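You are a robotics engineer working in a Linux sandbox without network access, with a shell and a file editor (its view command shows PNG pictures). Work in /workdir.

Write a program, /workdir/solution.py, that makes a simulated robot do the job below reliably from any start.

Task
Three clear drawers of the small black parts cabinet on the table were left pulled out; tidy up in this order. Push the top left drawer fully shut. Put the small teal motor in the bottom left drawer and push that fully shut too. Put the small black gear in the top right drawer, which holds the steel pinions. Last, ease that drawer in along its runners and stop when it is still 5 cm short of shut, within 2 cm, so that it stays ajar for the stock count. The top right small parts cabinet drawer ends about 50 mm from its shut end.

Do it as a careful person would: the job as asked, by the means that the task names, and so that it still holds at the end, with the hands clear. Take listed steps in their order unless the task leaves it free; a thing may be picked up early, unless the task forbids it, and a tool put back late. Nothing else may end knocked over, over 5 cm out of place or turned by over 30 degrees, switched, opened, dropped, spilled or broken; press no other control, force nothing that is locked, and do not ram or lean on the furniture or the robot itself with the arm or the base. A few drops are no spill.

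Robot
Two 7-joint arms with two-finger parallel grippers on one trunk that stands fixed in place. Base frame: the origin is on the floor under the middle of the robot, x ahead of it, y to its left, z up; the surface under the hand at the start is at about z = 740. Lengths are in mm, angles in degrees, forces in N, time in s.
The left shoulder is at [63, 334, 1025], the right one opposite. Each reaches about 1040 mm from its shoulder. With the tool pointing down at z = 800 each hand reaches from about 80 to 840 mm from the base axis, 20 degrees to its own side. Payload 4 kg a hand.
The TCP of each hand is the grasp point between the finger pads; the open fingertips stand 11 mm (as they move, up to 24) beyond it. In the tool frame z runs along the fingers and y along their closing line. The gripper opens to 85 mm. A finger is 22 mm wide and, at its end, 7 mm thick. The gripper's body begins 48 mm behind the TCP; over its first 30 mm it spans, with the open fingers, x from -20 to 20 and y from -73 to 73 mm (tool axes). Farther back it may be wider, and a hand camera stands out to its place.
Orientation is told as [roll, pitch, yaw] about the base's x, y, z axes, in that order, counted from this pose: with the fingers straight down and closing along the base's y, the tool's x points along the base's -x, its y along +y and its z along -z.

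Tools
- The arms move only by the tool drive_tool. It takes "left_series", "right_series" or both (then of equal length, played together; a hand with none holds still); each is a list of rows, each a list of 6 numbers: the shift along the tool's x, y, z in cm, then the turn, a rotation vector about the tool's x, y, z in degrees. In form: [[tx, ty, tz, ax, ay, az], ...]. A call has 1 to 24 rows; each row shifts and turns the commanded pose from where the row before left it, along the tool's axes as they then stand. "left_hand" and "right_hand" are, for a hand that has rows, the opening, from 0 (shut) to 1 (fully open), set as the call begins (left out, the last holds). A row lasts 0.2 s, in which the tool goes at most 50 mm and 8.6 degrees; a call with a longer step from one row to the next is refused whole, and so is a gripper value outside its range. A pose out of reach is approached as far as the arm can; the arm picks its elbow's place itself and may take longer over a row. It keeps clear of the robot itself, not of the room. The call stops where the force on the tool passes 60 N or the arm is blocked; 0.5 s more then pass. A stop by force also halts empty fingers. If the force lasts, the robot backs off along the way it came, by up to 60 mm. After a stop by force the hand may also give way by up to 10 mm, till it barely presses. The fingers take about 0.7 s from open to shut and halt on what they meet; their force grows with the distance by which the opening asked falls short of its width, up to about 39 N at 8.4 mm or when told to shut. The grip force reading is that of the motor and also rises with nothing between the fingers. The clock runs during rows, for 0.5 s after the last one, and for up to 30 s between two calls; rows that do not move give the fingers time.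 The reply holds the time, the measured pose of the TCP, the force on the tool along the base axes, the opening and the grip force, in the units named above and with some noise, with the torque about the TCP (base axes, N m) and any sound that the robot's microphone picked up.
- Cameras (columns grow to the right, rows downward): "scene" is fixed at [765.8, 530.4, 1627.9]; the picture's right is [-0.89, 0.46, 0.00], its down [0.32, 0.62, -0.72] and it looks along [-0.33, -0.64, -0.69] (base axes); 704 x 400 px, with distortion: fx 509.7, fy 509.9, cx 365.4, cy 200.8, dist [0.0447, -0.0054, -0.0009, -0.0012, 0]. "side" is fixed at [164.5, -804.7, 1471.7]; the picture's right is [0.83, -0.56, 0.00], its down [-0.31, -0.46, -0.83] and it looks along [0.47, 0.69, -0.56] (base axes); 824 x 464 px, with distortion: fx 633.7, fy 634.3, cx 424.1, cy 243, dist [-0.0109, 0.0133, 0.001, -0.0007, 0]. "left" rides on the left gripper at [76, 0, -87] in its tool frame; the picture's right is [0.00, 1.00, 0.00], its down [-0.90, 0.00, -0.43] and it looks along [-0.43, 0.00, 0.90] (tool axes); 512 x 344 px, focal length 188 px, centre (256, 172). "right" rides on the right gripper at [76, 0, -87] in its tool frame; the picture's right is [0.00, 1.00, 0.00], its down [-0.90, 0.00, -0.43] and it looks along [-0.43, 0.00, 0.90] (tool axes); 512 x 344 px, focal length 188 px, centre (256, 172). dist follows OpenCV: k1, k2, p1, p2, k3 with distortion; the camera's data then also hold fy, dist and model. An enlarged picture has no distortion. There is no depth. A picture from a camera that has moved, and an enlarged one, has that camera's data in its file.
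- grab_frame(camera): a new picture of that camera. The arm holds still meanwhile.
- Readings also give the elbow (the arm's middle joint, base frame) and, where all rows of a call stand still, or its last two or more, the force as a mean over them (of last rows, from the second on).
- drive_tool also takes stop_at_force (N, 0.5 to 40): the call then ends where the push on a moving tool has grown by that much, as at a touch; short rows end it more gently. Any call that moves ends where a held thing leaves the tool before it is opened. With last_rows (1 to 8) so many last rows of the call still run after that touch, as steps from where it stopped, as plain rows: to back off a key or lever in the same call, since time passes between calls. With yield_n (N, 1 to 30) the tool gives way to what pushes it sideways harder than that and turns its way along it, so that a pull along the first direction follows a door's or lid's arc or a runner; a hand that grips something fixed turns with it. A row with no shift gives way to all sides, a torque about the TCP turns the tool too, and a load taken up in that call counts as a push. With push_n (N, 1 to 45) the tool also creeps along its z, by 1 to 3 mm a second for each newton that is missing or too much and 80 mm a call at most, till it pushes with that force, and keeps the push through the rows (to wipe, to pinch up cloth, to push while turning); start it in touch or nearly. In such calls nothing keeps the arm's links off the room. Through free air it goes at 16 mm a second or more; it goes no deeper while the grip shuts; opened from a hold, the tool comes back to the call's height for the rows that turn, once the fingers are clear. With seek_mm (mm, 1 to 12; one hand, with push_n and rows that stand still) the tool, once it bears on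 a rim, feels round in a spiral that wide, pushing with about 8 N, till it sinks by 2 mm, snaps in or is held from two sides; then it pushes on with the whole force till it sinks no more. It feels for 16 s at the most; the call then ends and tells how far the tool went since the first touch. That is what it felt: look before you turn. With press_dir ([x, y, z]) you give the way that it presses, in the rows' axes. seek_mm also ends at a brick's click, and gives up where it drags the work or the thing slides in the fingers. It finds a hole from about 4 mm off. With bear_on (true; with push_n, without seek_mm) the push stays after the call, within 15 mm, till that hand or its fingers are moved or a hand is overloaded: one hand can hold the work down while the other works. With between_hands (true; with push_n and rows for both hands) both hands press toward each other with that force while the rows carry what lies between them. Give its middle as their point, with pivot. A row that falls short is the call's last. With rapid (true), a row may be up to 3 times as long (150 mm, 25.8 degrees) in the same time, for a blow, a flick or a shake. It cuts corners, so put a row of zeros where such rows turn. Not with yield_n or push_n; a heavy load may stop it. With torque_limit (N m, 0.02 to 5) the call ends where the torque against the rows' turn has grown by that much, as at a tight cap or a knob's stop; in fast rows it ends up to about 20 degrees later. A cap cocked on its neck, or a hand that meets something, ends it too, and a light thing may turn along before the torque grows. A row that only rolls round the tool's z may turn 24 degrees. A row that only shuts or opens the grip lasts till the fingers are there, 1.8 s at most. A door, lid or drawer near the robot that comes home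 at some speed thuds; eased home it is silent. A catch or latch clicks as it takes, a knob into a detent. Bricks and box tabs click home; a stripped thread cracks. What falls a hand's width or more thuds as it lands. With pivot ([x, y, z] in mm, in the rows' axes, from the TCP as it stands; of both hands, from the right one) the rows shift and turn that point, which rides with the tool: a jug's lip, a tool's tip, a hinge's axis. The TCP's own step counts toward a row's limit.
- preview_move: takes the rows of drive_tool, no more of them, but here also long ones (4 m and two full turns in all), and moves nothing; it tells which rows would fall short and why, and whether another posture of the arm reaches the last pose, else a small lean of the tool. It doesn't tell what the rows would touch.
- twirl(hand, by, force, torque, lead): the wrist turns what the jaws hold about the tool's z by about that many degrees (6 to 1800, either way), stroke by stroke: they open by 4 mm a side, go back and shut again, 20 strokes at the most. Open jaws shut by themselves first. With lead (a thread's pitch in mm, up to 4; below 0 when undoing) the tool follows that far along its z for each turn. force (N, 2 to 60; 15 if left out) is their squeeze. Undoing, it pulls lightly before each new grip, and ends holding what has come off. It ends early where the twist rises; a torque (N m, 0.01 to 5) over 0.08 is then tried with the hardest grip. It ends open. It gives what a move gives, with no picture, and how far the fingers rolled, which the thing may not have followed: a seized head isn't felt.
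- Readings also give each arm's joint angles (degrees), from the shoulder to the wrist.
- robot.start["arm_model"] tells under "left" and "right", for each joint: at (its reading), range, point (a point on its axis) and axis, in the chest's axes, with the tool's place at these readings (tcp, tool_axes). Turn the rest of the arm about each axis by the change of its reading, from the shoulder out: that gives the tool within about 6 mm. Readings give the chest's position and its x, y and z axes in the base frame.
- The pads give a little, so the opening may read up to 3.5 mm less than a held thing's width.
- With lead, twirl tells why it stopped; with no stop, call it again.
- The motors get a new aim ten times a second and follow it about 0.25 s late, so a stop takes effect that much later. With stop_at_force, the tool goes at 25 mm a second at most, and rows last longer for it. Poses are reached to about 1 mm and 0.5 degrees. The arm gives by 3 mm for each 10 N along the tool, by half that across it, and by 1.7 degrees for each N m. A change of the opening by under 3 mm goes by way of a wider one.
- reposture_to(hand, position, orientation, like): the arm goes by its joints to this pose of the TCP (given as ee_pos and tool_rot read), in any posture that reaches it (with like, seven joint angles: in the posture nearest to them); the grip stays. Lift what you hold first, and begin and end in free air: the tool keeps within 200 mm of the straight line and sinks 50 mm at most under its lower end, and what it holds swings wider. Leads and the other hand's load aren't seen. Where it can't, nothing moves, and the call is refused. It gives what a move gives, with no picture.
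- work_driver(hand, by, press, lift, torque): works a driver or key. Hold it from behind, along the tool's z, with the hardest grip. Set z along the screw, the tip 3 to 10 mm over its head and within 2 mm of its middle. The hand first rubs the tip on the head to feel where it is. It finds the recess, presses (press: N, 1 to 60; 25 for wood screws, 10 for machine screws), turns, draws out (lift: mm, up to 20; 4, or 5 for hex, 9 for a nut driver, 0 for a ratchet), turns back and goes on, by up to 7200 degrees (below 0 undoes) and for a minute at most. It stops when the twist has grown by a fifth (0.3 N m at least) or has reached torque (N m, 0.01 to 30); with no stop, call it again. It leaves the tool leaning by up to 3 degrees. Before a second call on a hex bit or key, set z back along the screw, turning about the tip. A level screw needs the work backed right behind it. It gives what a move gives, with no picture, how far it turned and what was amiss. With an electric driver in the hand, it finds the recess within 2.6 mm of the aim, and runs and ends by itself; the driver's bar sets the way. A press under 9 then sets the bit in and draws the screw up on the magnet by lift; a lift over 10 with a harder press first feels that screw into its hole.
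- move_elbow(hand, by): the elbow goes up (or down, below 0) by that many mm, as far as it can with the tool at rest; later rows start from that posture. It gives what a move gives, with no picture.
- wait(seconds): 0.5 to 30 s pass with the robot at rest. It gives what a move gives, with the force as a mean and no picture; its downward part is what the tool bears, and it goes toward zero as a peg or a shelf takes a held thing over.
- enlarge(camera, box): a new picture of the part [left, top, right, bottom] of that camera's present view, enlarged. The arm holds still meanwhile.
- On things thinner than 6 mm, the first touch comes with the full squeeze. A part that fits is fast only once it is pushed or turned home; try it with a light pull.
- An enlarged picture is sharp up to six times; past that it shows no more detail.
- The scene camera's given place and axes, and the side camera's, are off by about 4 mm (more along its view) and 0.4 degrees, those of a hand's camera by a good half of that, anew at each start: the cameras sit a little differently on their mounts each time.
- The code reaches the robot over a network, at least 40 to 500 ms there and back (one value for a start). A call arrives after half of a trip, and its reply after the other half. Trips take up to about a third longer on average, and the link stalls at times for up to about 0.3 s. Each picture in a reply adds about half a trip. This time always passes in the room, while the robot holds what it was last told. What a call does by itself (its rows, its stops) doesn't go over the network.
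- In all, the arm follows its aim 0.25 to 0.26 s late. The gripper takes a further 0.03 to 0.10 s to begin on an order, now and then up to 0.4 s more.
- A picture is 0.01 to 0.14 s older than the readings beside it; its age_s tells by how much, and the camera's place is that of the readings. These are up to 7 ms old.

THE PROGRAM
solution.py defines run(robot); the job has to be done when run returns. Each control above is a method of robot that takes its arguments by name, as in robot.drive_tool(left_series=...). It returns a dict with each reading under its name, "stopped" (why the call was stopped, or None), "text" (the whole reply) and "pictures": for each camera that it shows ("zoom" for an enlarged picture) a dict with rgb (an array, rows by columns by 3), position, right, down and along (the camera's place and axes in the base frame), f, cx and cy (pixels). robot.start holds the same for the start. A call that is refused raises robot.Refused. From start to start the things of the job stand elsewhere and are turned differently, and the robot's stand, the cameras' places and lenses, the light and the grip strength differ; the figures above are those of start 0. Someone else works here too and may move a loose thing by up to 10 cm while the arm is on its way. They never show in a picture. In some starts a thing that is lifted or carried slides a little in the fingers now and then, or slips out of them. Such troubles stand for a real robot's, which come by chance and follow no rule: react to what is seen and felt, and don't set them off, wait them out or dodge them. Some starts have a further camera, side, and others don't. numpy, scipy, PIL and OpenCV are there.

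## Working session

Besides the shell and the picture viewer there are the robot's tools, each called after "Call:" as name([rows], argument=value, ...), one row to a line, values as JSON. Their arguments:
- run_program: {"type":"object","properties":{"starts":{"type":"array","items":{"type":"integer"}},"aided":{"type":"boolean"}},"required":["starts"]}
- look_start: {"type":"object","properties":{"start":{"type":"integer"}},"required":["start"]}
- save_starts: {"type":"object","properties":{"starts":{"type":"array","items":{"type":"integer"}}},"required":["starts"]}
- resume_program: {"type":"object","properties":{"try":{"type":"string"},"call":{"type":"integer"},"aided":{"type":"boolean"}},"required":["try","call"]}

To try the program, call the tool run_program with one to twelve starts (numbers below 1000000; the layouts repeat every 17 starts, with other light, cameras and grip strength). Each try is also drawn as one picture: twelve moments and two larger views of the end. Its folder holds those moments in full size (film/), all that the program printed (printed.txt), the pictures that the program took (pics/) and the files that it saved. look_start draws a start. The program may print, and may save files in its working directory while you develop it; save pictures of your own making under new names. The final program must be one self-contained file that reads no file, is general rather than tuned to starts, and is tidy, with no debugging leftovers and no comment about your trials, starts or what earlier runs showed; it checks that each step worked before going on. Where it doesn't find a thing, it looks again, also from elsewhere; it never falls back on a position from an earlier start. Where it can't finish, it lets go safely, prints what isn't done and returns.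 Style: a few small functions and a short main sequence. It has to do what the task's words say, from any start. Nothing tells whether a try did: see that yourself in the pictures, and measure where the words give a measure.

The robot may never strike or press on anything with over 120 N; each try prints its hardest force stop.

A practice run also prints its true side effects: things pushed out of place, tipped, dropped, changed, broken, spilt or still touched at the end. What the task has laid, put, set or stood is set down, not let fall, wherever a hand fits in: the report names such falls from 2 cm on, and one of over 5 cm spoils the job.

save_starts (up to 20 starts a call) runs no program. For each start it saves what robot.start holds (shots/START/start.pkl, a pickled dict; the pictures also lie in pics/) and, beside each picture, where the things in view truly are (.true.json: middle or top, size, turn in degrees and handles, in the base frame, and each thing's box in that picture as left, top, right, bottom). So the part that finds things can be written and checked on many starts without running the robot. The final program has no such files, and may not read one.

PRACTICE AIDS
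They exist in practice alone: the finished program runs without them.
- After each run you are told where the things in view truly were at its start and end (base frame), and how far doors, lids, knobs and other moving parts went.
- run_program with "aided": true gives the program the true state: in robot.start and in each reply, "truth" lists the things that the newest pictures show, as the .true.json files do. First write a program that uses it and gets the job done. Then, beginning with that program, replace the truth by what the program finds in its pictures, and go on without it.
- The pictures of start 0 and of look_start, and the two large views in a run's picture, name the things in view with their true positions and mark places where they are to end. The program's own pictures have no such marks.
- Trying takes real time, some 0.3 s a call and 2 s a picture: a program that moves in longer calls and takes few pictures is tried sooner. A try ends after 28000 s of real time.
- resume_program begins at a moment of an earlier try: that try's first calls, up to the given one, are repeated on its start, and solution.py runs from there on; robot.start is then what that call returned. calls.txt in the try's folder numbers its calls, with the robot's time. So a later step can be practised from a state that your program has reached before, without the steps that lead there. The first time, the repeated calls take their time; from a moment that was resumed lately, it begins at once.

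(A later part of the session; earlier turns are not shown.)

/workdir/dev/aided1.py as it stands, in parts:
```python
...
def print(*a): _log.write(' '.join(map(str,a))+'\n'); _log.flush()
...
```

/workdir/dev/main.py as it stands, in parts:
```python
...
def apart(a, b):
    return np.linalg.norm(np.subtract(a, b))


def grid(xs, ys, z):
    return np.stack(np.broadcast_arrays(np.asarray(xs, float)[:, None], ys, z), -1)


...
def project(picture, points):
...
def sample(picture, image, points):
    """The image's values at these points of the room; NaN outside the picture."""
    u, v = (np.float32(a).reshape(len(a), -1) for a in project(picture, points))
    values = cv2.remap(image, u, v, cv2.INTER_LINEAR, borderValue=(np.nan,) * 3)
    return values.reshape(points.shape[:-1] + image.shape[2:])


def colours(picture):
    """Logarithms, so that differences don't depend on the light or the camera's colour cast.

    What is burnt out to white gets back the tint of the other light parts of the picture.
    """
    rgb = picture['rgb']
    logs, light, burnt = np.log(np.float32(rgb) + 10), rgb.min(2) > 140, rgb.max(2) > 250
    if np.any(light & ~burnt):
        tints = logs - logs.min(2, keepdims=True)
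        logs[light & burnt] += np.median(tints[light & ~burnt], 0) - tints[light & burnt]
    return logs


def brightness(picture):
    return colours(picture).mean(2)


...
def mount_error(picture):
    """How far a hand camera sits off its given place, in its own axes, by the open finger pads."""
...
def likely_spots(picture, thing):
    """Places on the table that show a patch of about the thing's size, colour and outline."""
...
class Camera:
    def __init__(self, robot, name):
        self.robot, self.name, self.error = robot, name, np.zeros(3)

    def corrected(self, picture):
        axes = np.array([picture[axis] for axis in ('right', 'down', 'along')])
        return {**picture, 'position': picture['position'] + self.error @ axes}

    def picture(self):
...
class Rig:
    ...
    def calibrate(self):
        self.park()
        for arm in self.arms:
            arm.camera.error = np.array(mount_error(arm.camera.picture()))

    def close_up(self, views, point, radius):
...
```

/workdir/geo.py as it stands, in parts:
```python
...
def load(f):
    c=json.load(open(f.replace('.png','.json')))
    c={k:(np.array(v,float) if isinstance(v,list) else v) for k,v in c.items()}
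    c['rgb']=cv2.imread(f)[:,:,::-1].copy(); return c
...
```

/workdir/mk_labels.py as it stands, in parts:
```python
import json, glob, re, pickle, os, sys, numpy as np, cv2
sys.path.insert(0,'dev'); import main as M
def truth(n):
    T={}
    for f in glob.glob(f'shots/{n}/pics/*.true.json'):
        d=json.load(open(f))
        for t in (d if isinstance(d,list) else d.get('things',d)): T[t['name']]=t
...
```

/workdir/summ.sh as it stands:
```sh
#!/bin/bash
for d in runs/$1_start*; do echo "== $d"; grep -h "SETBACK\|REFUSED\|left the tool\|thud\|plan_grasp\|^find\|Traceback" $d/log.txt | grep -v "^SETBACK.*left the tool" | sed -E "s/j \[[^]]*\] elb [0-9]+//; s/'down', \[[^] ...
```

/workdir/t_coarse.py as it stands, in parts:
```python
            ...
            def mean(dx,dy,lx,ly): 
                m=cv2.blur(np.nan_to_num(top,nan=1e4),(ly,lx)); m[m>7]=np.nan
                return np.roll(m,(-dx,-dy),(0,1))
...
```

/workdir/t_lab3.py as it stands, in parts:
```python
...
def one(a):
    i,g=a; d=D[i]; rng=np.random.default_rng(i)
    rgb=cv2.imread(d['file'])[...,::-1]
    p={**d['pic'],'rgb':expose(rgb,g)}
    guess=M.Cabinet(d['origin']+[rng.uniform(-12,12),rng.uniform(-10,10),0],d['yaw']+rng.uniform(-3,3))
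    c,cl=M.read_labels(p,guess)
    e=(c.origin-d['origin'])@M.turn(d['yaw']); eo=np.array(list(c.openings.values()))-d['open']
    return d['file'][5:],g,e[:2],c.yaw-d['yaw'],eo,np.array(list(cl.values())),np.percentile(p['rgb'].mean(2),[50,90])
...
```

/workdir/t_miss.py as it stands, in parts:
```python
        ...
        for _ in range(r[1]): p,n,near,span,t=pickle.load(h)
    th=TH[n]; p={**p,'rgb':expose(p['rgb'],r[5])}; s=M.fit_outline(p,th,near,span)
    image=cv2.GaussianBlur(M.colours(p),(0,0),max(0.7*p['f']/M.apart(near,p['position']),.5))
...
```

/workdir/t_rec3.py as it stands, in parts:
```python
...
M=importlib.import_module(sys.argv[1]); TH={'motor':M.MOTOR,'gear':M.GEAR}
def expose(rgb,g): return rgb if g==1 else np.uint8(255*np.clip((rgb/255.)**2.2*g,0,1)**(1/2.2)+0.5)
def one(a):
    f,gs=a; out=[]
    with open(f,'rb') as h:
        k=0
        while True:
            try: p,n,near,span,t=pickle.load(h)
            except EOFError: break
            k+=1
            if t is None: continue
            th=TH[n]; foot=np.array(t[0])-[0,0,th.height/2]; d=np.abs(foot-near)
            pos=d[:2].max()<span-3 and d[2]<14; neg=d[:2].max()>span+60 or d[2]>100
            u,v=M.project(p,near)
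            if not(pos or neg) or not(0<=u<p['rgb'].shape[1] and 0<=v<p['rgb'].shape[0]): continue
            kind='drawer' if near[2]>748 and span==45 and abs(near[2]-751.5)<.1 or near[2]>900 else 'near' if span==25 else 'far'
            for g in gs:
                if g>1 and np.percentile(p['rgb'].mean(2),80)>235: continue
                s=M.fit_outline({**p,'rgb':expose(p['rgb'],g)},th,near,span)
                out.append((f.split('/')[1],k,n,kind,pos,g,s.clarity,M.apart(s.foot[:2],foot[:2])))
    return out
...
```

```bash
cd /workdir && cat > t_wb.py <<'EOF'
import glob, cv2, numpy as np, os, json, sys
sys.path.insert(0,'dev'); import main as M
rows=[]
for d in sorted(glob.glob('runs/02[24]_start*')+glob.glob('runs/017_start*')):
    for c in ('left','right'):
        fs=sorted(glob.glob(f'{d}/pics/*_{c}.png')); f=fs[1]
        im=np.float32(cv2.imread(f)[...,::-1]); p={a:np.array(b) for a,b in json.load(open(f[:-3]+'json')).items()}
        t=M.sample(p,im,M.grid(np.arange(300,600,10),np.arange(-100,400,10),740)).reshape(-1,3); t=t[~np.isnan(t[:,0])]
        if len(t)<50: continue
        t=t[t.mean(1)>np.percentile(t.mean(1),50)]; t=np.median(t,0)
        g=im[325:340,215:300].mean((0,1)); ch=lambda v:np.log(v[1:]/v[:-1])
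        rows.append((t.max(),*ch(t),*ch(g),*(ch(t)-ch(g))))
        if t.max()>235: print(d[5:],c,t,g.round(),np.round(rows[-1][1:],2))
R=np.array(rows); R=R[R[:,0]<245]; print(len(R),'table',R[:,1:3].mean(0).round(3),R[:,1:3].std(0).round(3),'finger',R[:,3:5].mean(0).round(3),R[:,3:5].std(0).round(3),'diff',R[:,5:].mean(0).round(3),R[:,5:].std(0).round(3), abs(R[:,5:]-R[:,5:].mean(0)).max(0).round(2))
EOF
python3 t_wb.py; ./summ.sh 024 | cut -c1-110; grep -h "^recognise.*motor" runs/024_start1{13,29,34}/log.txt | cut -c1-130 | awk '{print $1,$5,$6,$7,$8,$9,$10,$13}' | grep -v "'no'.*zzz" | head -60 | paste - - 
```

```text
017_start88 left [250.97266 235.21777 218.67578] [46. 45. 41.] [-0.06 -0.07 -0.04 -0.08 -0.02  0.01]
022_start113 right [254.85889 254.82422 254.7622 ] [59. 56. 49.] [-0.   -0.   -0.06 -0.12  0.06  0.12]
022_start118 right [240.34375 219.03418 191.27539] [42. 38. 32.] [-0.09 -0.14 -0.1  -0.18  0.01  0.04]
024_start113 right [254.85889 254.82422 254.7622 ] [59. 56. 49.] [-0.   -0.   -0.06 -0.13  0.06  0.13]
024_start121 left [249.23535 236.18848 210.55615] [49. 47. 41.] [-0.05 -0.11 -0.04 -0.14 -0.01  0.03]
024_start121 right [240.83398 221.95264 200.5166 ] [35. 32. 27.] [-0.08 -0.1  -0.11 -0.16  0.02  0.06]
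024_start129 left [254.87793 254.87598 254.72852] [55. 54. 51.] [-0.   -0.   -0.03 -0.05  0.03  0.05]
024_start129 right [202.25342 242.53564 254.55664] [32. 41. 45.] [ 0.18  0.05  0.25  0.09 -0.06 -0.05]
024_start134 right [254.85156 246.79297 227.51758] [41. 38. 33.] [-0.03 -0.08 -0.08 -0.14  0.04  0.06]
37 table [-0.062 -0.09 ] [0.03  0.032] finger [-0.057 -0.121] [0.041 0.043] diff [-0.005  0.031] [0.017 0.02 ] [0.06 0.05]
== runs/024_start113
find#53 ([429.0, 278.5, 740.0], -28.0, ([429.0, 281.0, 756.0], 62.0, 0))
plan_grasp#54 ('left', 'az', -28, 'lean', 20, 'tilt', 15, 'legs', 5)
find#115 ([350.5, 48.0, 740.0], 8.0, ([352.0, 48.0, 746.0], 161.0, 0))
plan_grasp#116 ('left', 'az', -45, 'lean', 16, 'tilt', 15, 'legs', 5)
  #128 t=273.1 l go [396.1, -49.0, 855.9] gap 0.1  stopped in row 9 (left hand): the held thing left the tool 
find#154 ([366.0, 2.0, 740.0], 6.0, ([368.0, 2.0, 746.0], -177.0, 0))
plan_grasp#155 ('right', 'az', 78, 'lean', 16, 'tilt', 15, 'legs', 5)
== runs/024_start121
find#53 ([325.5, 57.0, 740.0], -7.5, ([326.0, 60.0, 756.0], 83.0, 0))
plan_grasp#54 ('left', 'az', -7, 'lean', 20, 'tilt', 15, 'legs', 5)
find#115 ([542.0, 117.0, 740.0], 2.0, ([541.0, 120.0, 746.0], 85.0, 0))
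plan_grasp#116 ('right', 'az', 13, 'lean', 16, 'tilt', 15, 'legs', 5)
== runs/024_start129
find#54 ([476.0, 205.0, 740.0], -73.0, ([476.0, 210.0, 756.0], -162.0, 0))
plan_grasp#55 ('left', 'az', -73, 'lean', 23, 'tilt', 15, 'legs', 5)
SETBACK the motor is not where it was
find#80 ([392.5, 155.5, 740.0], -75.0, ([393.0, 158.0, 756.0], -165.0, 0))
plan_grasp#81 ('left', 'az', -75, 'lean', 23, 'tilt', 15, 'legs', 5)
SETBACK the motor slipped out
  #93 t=154.3 l go [395.9, 146.9, 839.3] gap 0.1  stopped in row 1 (left hand): the held thing left the tool 
find#112 ([410.0, 159.5, 740.0], -77.0, ([411.0, 162.0, 756.0], -167.0, 0))
plan_grasp#113 ('left', 'az', -77, 'lean', 26, 'tilt', 15, 'legs', 5)
find#174 ([399.0, 23.5, 740.0], 6.0, ([399.0, 26.0, 746.0], 171.0, 0))
plan_grasp#175 ('right', 'az', 47, 'lean', 25, 'tilt', 15, 'legs', 5)
== runs/024_start134
find#53 ([373.5, -41.5, 740.0], -19.0, ([375.0, -40.0, 756.0], 71.0, 0))
plan_grasp#54 ('right', 'az', -19, 'lean', 20, 'tilt', 15, 'legs', 5)
find#115 ([527.0, -106.5, 740.0], 8.0, ([528.0, -104.0, 746.0], 25.0, 0))
plan_grasp#116 ('right', 'az', 56, 'lean', 16, 'tilt', 15, 'legs', 5)
  #128 t=244.7 r go [613.1, -263.0, 961.6] gap 0.0  stopped in row 15 (right hand): the held thing left the to
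find#152 ([526.3, -279.9, 740.0], -2.0, ([526.0, -278.0, 746.0], 2.0, 0))
plan_grasp#153 ('right', 'az', 7, 'lean', 16, 'tilt', 15, 'legs', 5)
recognise[#49 [726.0, 26.0, 752.0], 'no', [726.0, 26.0, 0.0,	recognise[#51 [426.0, 280.0, 740.0], 'YES', [429.0, 278.5, 0.6,
recognise[#53 [429.0, 278.0, 740.0], 'YES', [428.5, 280.0, 0.48,	recognise[#59 [429.0, 278.0, 740.0], 'YES', [429.0, 279.5, 0.51,
recognise[#63 [429.0, 280.0, 740.0], 'YES', [428.0, 280.5, 0.4,	recognise[#82 [726.0, 26.0, 752.0], 'YES', [723.0, 28.0, 0.63,
recognise[#49 [876.0, -25.0, 752.0], 'no', [876.1, -25.0, 0.0,	recognise[#51 [478.0, 206.0, 740.0], 'YES', [476.0, 205.0, 0.51,
recognise[#53 [476.0, 208.0, 740.0], 'YES', [475.0, 207.5, 0.34,	recognise[#54 [398.0, 39.0, 740.0], 'no', [398.0, 39.0, 0.0,
recognise[#60 [476.0, 205.0, 740.0], 'YES', [476.0, 208.0, 0.55,	recognise[#64 [476.0, 208.0, 740.0], 'no', [476.0, 208.0, 0.0,
recognise[#75 [876.0, -25.0, 752.0], 'no', [876.1, -25.0, 0.0,	recognise[#77 [393.0, 152.0, 740.0], 'YES', [392.5, 155.5, 0.45,
recognise[#79 [399.0, 168.0, 740.0], 'YES', [393.0, 156.5, 0.36,	recognise[#80 [398.0, 38.0, 740.0], 'no', [398.0, 38.0, 0.0,
recognise[#86 [392.0, 156.0, 740.0], 'YES', [393.0, 155.5, 0.53,	recognise[#90 [393.0, 156.0, 740.0], 'YES', [393.5, 155.5, 0.47,
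recognise[#103 [876.0, -25.0, 752.0], 'no', [876.1, -25.0, 0.0,	recognise[#105 [410.0, 156.0, 740.0], 'YES', [410.0, 159.5, 0.54,
recognise[#106 [540.0, 18.0, 740.0], 'no', [540.0, 17.9, 0.0,	recognise[#107 [624.0, 7.0, 740.0], 'no', [624.4, 7.1, 0.0,
recognise[#107 [709.0, -4.0, 740.0], 'no', [708.8, -3.7, 0.0,	recognise[#107 [793.0, -15.0, 740.0], 'no', [793.2, -14.5, 0.0,
recognise[#107 [878.0, -25.0, 740.0], 'no', [877.7, -25.3, 0.0,	recognise[#109 [414.0, 172.0, 740.0], 'YES', [411.0, 158.0, 0.38,
recognise[#110 [414.0, 8.0, 740.0], 'no', [413.5, 8.5, 0.0,	recognise[#111 [540.0, 18.0, 740.0], 'no', [540.0, 17.9, 0.0,
recognise[#112 [624.0, 7.0, 740.0], 'no', [624.4, 7.1, 0.0,	recognise[#112 [709.0, -4.0, 740.0], 'no', [708.8, -3.7, 0.0,
recognise[#112 [793.0, -15.0, 740.0], 'no', [793.2, -14.5, 0.0,	recognise[#112 [878.0, -25.0, 740.0], 'no', [877.7, -25.3, 0.0,
recognise[#118 [410.0, 160.0, 740.0], 'YES', [410.5, 159.5, 0.61,	recognise[#122 [410.0, 160.0, 740.0], 'YES', [411.0, 157.5, 0.51,
recognise[#141 [876.0, -25.0, 752.0], 'YES', [874.6, -21.5, 0.56,	recognise[#49 [826.0, -173.0, 752.0], 'no', [825.8, -173.3, 0.0,
recognise[#51 [372.0, -43.0, 740.0], 'YES', [377.0, -42.0, 0.76,	recognise[#53 [374.0, -36.0, 740.0], 'YES', [373.5, -41.5, 0.38,
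recognise[#59 [374.0, -42.0, 740.0], 'YES', [376.0, -40.5, 0.47,	recognise[#63 [376.0, -40.0, 740.0], 'YES', [374.5, -39.5, 0.51,
recognise[#82 [826.0, -173.0, 752.0], 'YES', [824.3, -175.3, 0.51,	
```

```bash
cd /workdir && python3 - <<'EOF'
s=open('dev/main.py').read()
a=s.index("def colours("); b=s.index("def brightness(")
s=s[:a]+'''def colours(picture):
    """Logarithms, so that differences don't depend on the light or the camera's colour cast."""
    logs, cast = np.log(np.float32(picture['rgb']) + 10), picture['cast']
    white = (logs - cast).max(2, keepdims=True) + cast  # what an overexposed part would have shown
    return np.where(picture['rgb'] > 250, white, logs)


'''+s[b:]
s=s.replace('''        self.robot, self.name, self.error = robot, name, np.zeros(3)

    def corrected(self, picture):
        axes = np.array([picture[axis] for axis in ('right', 'down', 'along')])
        return {**picture, 'position': picture['position'] + self.error @ axes}
''','''        self.robot, self.name = robot, name
        self.error, self.cast = np.zeros(3), np.zeros(3, np.float32)

    def calibrate(self):
        """Learn a hand camera's exact place and its colour cast from the open, grey gripper."""
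        picture = self.picture()
        self.error = np.array(mount_error(picture))
        self.cast = colours(picture)[-20:-4, 215:300].mean((0, 1))

    def corrected(self, picture):
        axes = np.array([picture[axis] for axis in ('right', 'down', 'along')])
        return {**picture, 'position': picture['position'] + self.error @ axes, 'cast': self.cast}
''')
s=s.replace("            arm.camera.error = np.array(mount_error(arm.camera.picture()))\n","            arm.camera.calibrate()\n")
open('dev/main.py','w').write(s)

t=open('t_rec3.py').read()
t=t.replace("def one(a):",'''import json
def caster(d):
    J=[(np.array(json.load(open(f))['position']),c) for c in ('left','right') for f in glob.glob(f'{d}/pics/*_{c}.json')]
    C={c:np.log(np.float32(cv2.imread(sorted(glob.glob(f'{d}/pics/*_{c}.png'))[1])[...,::-1])+10)[-20:-4,215:300].mean((0,1)) for c in ('left','right')}
    return lambda p:{**p,'cast':C[min(J,key=lambda j:M.apart(j[0],p['position']))[1]]}
def one(a):''').replace("    f,gs=a; out=[]\n","    f,gs=a; out=[]; fix=caster(os.path.dirname(f))\n").replace("            if t is None: continue\n","            if t is None: continue\n            p=fix(p)\n")
open('t_rec3.py','w').write(t)
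t=open('t_miss.py').read().replace("th=TH[n]; p={","th=TH[n]; p=caster('runs/'+r[0])(p); p={"); open('t_miss.py','w').write(t)
t=open('t_lab3.py').read().replace("'rgb':expose(rgb,g)}","'rgb':expose(rgb,g),'cast':np.zeros(3,np.float32)}"); open('t_lab3.py','w').write(t)
EOF
export OMP_NUM_THREADS=1 OPENBLAS_NUM_THREADS=1 MALLOC_TRIM_THRESHOLD_=1000000000 MALLOC_MMAP_THRESHOLD_=1000000000
time python3 t_rec3.py main "[0.4,1,2.5,4]" 017,018,022,024; python3 t_miss.py main
```

```text
motor far gain 0.4 hit 63 / 64 wrong place 0 err p50/p95 [3.6 5.8] clar p5 0.29 false 0 / 37
motor far gain 1 hit 64 / 64 wrong place 0 err p50/p95 [3.5 5.6] clar p5 0.32 false 0 / 37
motor far gain 2.5 hit 58 / 58 wrong place 0 err p50/p95 [3.6 5.5] clar p5 0.34 false 0 / 35
motor far gain 4 hit 58 / 58 wrong place 0 err p50/p95 [3.5 6.7] clar p5 0.32 false 0 / 35
motor near gain 0.4 hit 89 / 89 wrong place 0 err p50/p95 [1.6 4.7] clar p5 0.42 false 0 / 0
motor near gain 1 hit 89 / 89 wrong place 0 err p50/p95 [1.6 4.7] clar p5 0.41 false 0 / 0
motor near gain 2.5 hit 81 / 81 wrong place 0 err p50/p95 [1.5 4. ] clar p5 0.45 false 0 / 0
motor near gain 4 hit 81 / 81 wrong place 0 err p50/p95 [1.6 5. ] clar p5 0.41 false 0 / 0
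motor drawer gain 0.4 hit 26 / 26 wrong place 0 err p50/p95 [2.5 6.1] clar p5 0.34 false 0 / 40
motor drawer gain 1 hit 26 / 26 wrong place 0 err p50/p95 [2.6 6.2] clar p5 0.36 false 0 / 40
motor drawer gain 2.5 hit 26 / 26 wrong place 0 err p50/p95 [2.7 6.2] clar p5 0.37 false 0 / 40
motor drawer gain 4 hit 26 / 26 wrong place 0 err p50/p95 [2.2 6. ] clar p5 0.41 false 0 / 40
gear far gain 0.4 hit 51 / 51 wrong place 0 err p50/p95 [2.9 5.4] clar p5 0.87 false 0 / 306
gear far gain 1 hit 51 / 51 wrong place 0 err p50/p95 [2.9 5.6] clar p5 0.88 false 0 / 306
gear far gain 2.5 hit 39 / 39 wrong place 0 err p50/p95 [2.9 5.7] clar p5 0.9 false 3 / 290
gear far gain 4 hit 39 / 39 wrong place 0 err p50/p95 [2.9 5.7] clar p5 0.9 false 3 / 290
gear near gain 0.4 hit 80 / 84 wrong place 0 err p50/p95 [1.1 5. ] clar p5 0.61 false 0 / 177
gear near gain 1 hit 81 / 84 wrong place 0 err p50/p95 [1.1 5. ] clar p5 0.67 false 0 / 177
gear near gain 2.5 hit 74 / 77 wrong place 0 err p50/p95 [1.4 5.1] clar p5 0.56 false 0 / 167
gear near gain 4 hit 73 / 77 wrong place 0 err p50/p95 [1.4 5.1] clar p5 0.54 false 0 / 167
gear drawer gain 0.4 hit 20 / 20 wrong place 0 err p50/p95 [3.7 5.4] clar p5 0.87 false 0 / 52
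gear drawer gain 1 hit 20 / 20 wrong place 0 err p50/p95 [3.7 5.4] clar p5 0.88 false 0 / 52
gear drawer gain 2.5 hit 19 / 19 wrong place 0 err p50/p95 [3.6 5.4] clar p5 0.88 false 0 / 50
gear drawer gain 4 hit 19 / 19 wrong place 0 err p50/p95 [3.6 5.4] clar p5 0.88 false 0 / 50
018_start88 42 near 0.4 clar 0.37 err 4 g-r 0.06 b-g -0.0 own [6. 6. 5.] ground [31. 27. 24.]
018_start88 42 near 1 clar 0.44 err 4 g-r 0.06 b-g 0.01 own [9. 8. 7.] ground [45. 40. 35.]
018_start88 42 near 2.5 clar 0.35 err 4 g-r 0.05 b-g -0.0 own [13. 12. 10.] ground [69. 62. 54.]
018_start88 42 near 4 clar 0.37 err 4 g-r 0.05 b-g -0.01 own [15. 14. 11.] ground [86. 76. 67.]
018_start88 59 near 2.5 clar 0.34 err 4 g-r 0.07 b-g -0.06 own [20. 18. 15.] ground [76. 66. 63.]
018_start88 59 near 4 clar 0.37 err 4 g-r 0.07 b-g -0.07 own [23. 22. 18.] ground [94. 82. 78.]
018_start88 60 near 0.4 clar 0.31 err 4 g-r 0.06 b-g 0.02 own [6. 6. 5.] ground [29. 26. 23.]
018_start88 60 near 1 clar 0.41 err 3 g-r 0.06 b-g -0.0 own [11. 10.  8.] ground [45. 40. 36.]
018_start88 60 near 2.5 clar 0.45 err 3 g-r 0.05 b-g -0.02 own [15. 14. 11.] ground [69. 61. 54.]
018_start88 60 near 4 clar 0.47 err 3 g-r 0.05 b-g -0.03 own [18. 17. 14.] ground [85. 75. 67.]
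018_start88 78 near 0.4 clar 0.35 err 3 g-r 0.07 b-g 0.0 own [8. 7. 6.] ground [32. 28. 25.]
018_start88 78 near 1 clar 0.49 err 4 g-r 0.06 b-g -0.01 own [11. 10.  8.] ground [48. 43. 38.]
018_start88 95 near 4 clar 0.4 err 5 g-r 0.05 b-g -0.05 own [26. 24. 20.] ground [93. 82. 75.]
018_start88 96 near 0.4 clar 0.39 err 4 g-r 0.07 b-g -0.01 own [7. 6. 5.] ground [32. 28. 25.]
024_start113 3 far 0.4 clar 0.0 err 2 g-r 0.15 b-g 0.02 own [81. 96. 99.] ground [168. 168. 168.]
real	2m2.164s
user	3m58.612s
sys	0m0.645s
```

```bash
cd /workdir && export OMP_NUM_THREADS=1 OPENBLAS_NUM_THREADS=1 MALLOC_TRIM_THRESHOLD_=1000000000 MALLOC_MMAP_THRESHOLD_=1000000000
python3 t_miss.py main false; cat > t_spots3.py <<'EOF'
import sys; sys.argv=[sys.argv[0],'main']
from t_rec3 import *
def truth(n):
    T={}
    for f in glob.glob(f'shots/{n}/pics/*.true.json'):
        d=json.load(open(f))
        for t in (d if isinstance(d,list) else d.get('things',d)): T[t['name']]=t
    return T
def job(d):
    s=int(d.split('start')[1]); T=truth(s%17); out=[]
    for c in ('left','right'):
        f=sorted(glob.glob(f'{d}/pics/*_{c}.png'))[1]; rgb=cv2.imread(f)[...,::-1]
        p={a:np.array(b) for a,b in json.load(open(f[:-3]+'json')).items()}
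        for g in (0.4,1,2.5,4):
            if g>1 and np.percentile(rgb.mean(2),90)>240: continue
            q={**p,'rgb':expose(rgb,g),'cast':np.zeros(3,np.float32)}; q['cast']=M.colours(q)[-20:-4,215:300].mean((0,1))
            for th,n in ((M.MOTOR,'spare motor'),(M.GEAR,'small spur gear')):
                t=np.array(T[n]['centre']); u,v=M.project(q,t)
                if not(15<u<497 and 15<v<200): continue
                sp=M.likely_spots(q,th); out.append((s,c,g,th.name,any(M.apart(x[:2],t[:2])<35 for x in sp),len(sp),round(M.apart(t,p['position']))))
    return out
with Pool(2) as P: R=sum(P.map(job,sorted(glob.glob('runs/02[24]_*')+glob.glob('runs/017_*'))),[])
for n in ('motor','gear'):
    for g in (0.4,1,2.5,4):
        S=[r for r in R if r[3]==n and r[2]==g]; print(n,g,sum(r[4] for r in S),'/',len(S),'spots',round(np.mean([r[5] for r in S]),1),[(r[0],r[1][0],r[6]) for r in S if not r[4]])
EOF
python3 t_spots3.py
```

```text
022_start116 12 far 2.5 clar 0.5 err 576 g-r -0.04 b-g 0.0 own [37. 33. 29.] ground [200. 190. 172.]
022_start116 12 far 4 clar 0.52 err 575 g-r -0.04 b-g 0.01 own [45. 40. 36.] ground [248. 234. 212.]
022_start116 13 far 2.5 clar 0.51 err 569 g-r -0.01 b-g 0.01 own [26. 22. 17.] ground [134. 118.  96.]
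022_start116 13 far 4 clar 0.51 err 569 g-r -0.02 b-g 0.02 own [32. 27. 21.] ground [165. 146. 119.]
022_start116 23 far 2.5 clar 0.51 err 571 g-r -0.01 b-g 0.02 own [26. 22. 17.] ground [139. 124.  99.]
022_start116 23 far 4 clar 0.51 err 571 g-r -0.02 b-g 0.02 own [32. 27. 21.] ground [172. 153. 123.]
motor 0.4 39 / 42 spots 1.0 [(93, 'r', 689), (113, 'r', 873), (113, 'r', 873)]
motor 1 39 / 42 spots 1.0 [(93, 'r', 689), (113, 'r', 873), (113, 'r', 873)]
motor 2.5 38 / 38 spots 1.2 []
motor 4 35 / 38 spots 1.1 [(93, 'r', 689), (111, 'l', 844), (129, 'r', 821)]
gear 0.4 42 / 42 spots 3.0 []
gear 1 42 / 42 spots 3.0 []
gear 2.5 38 / 38 spots 3.0 []
gear 4 38 / 38 spots 3.0 []
```

View /workdir/v/a.jpg

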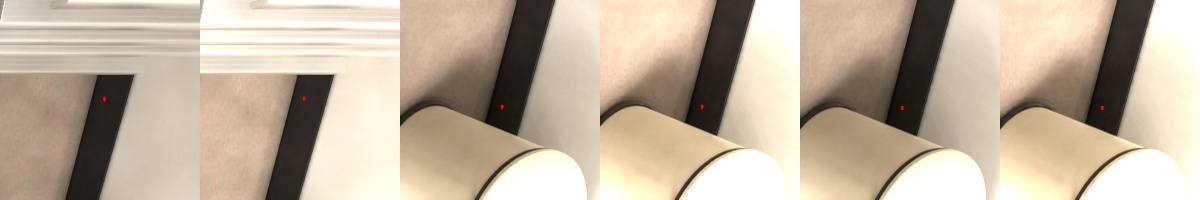

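```bash
cd /workdir && cp dev/main.py dev/main_v7.py && cat dev/main.py dev/harness.py > solution.py && rm -rf runs/00* runs/01[0-3]_*
```

```text
(no output)
```

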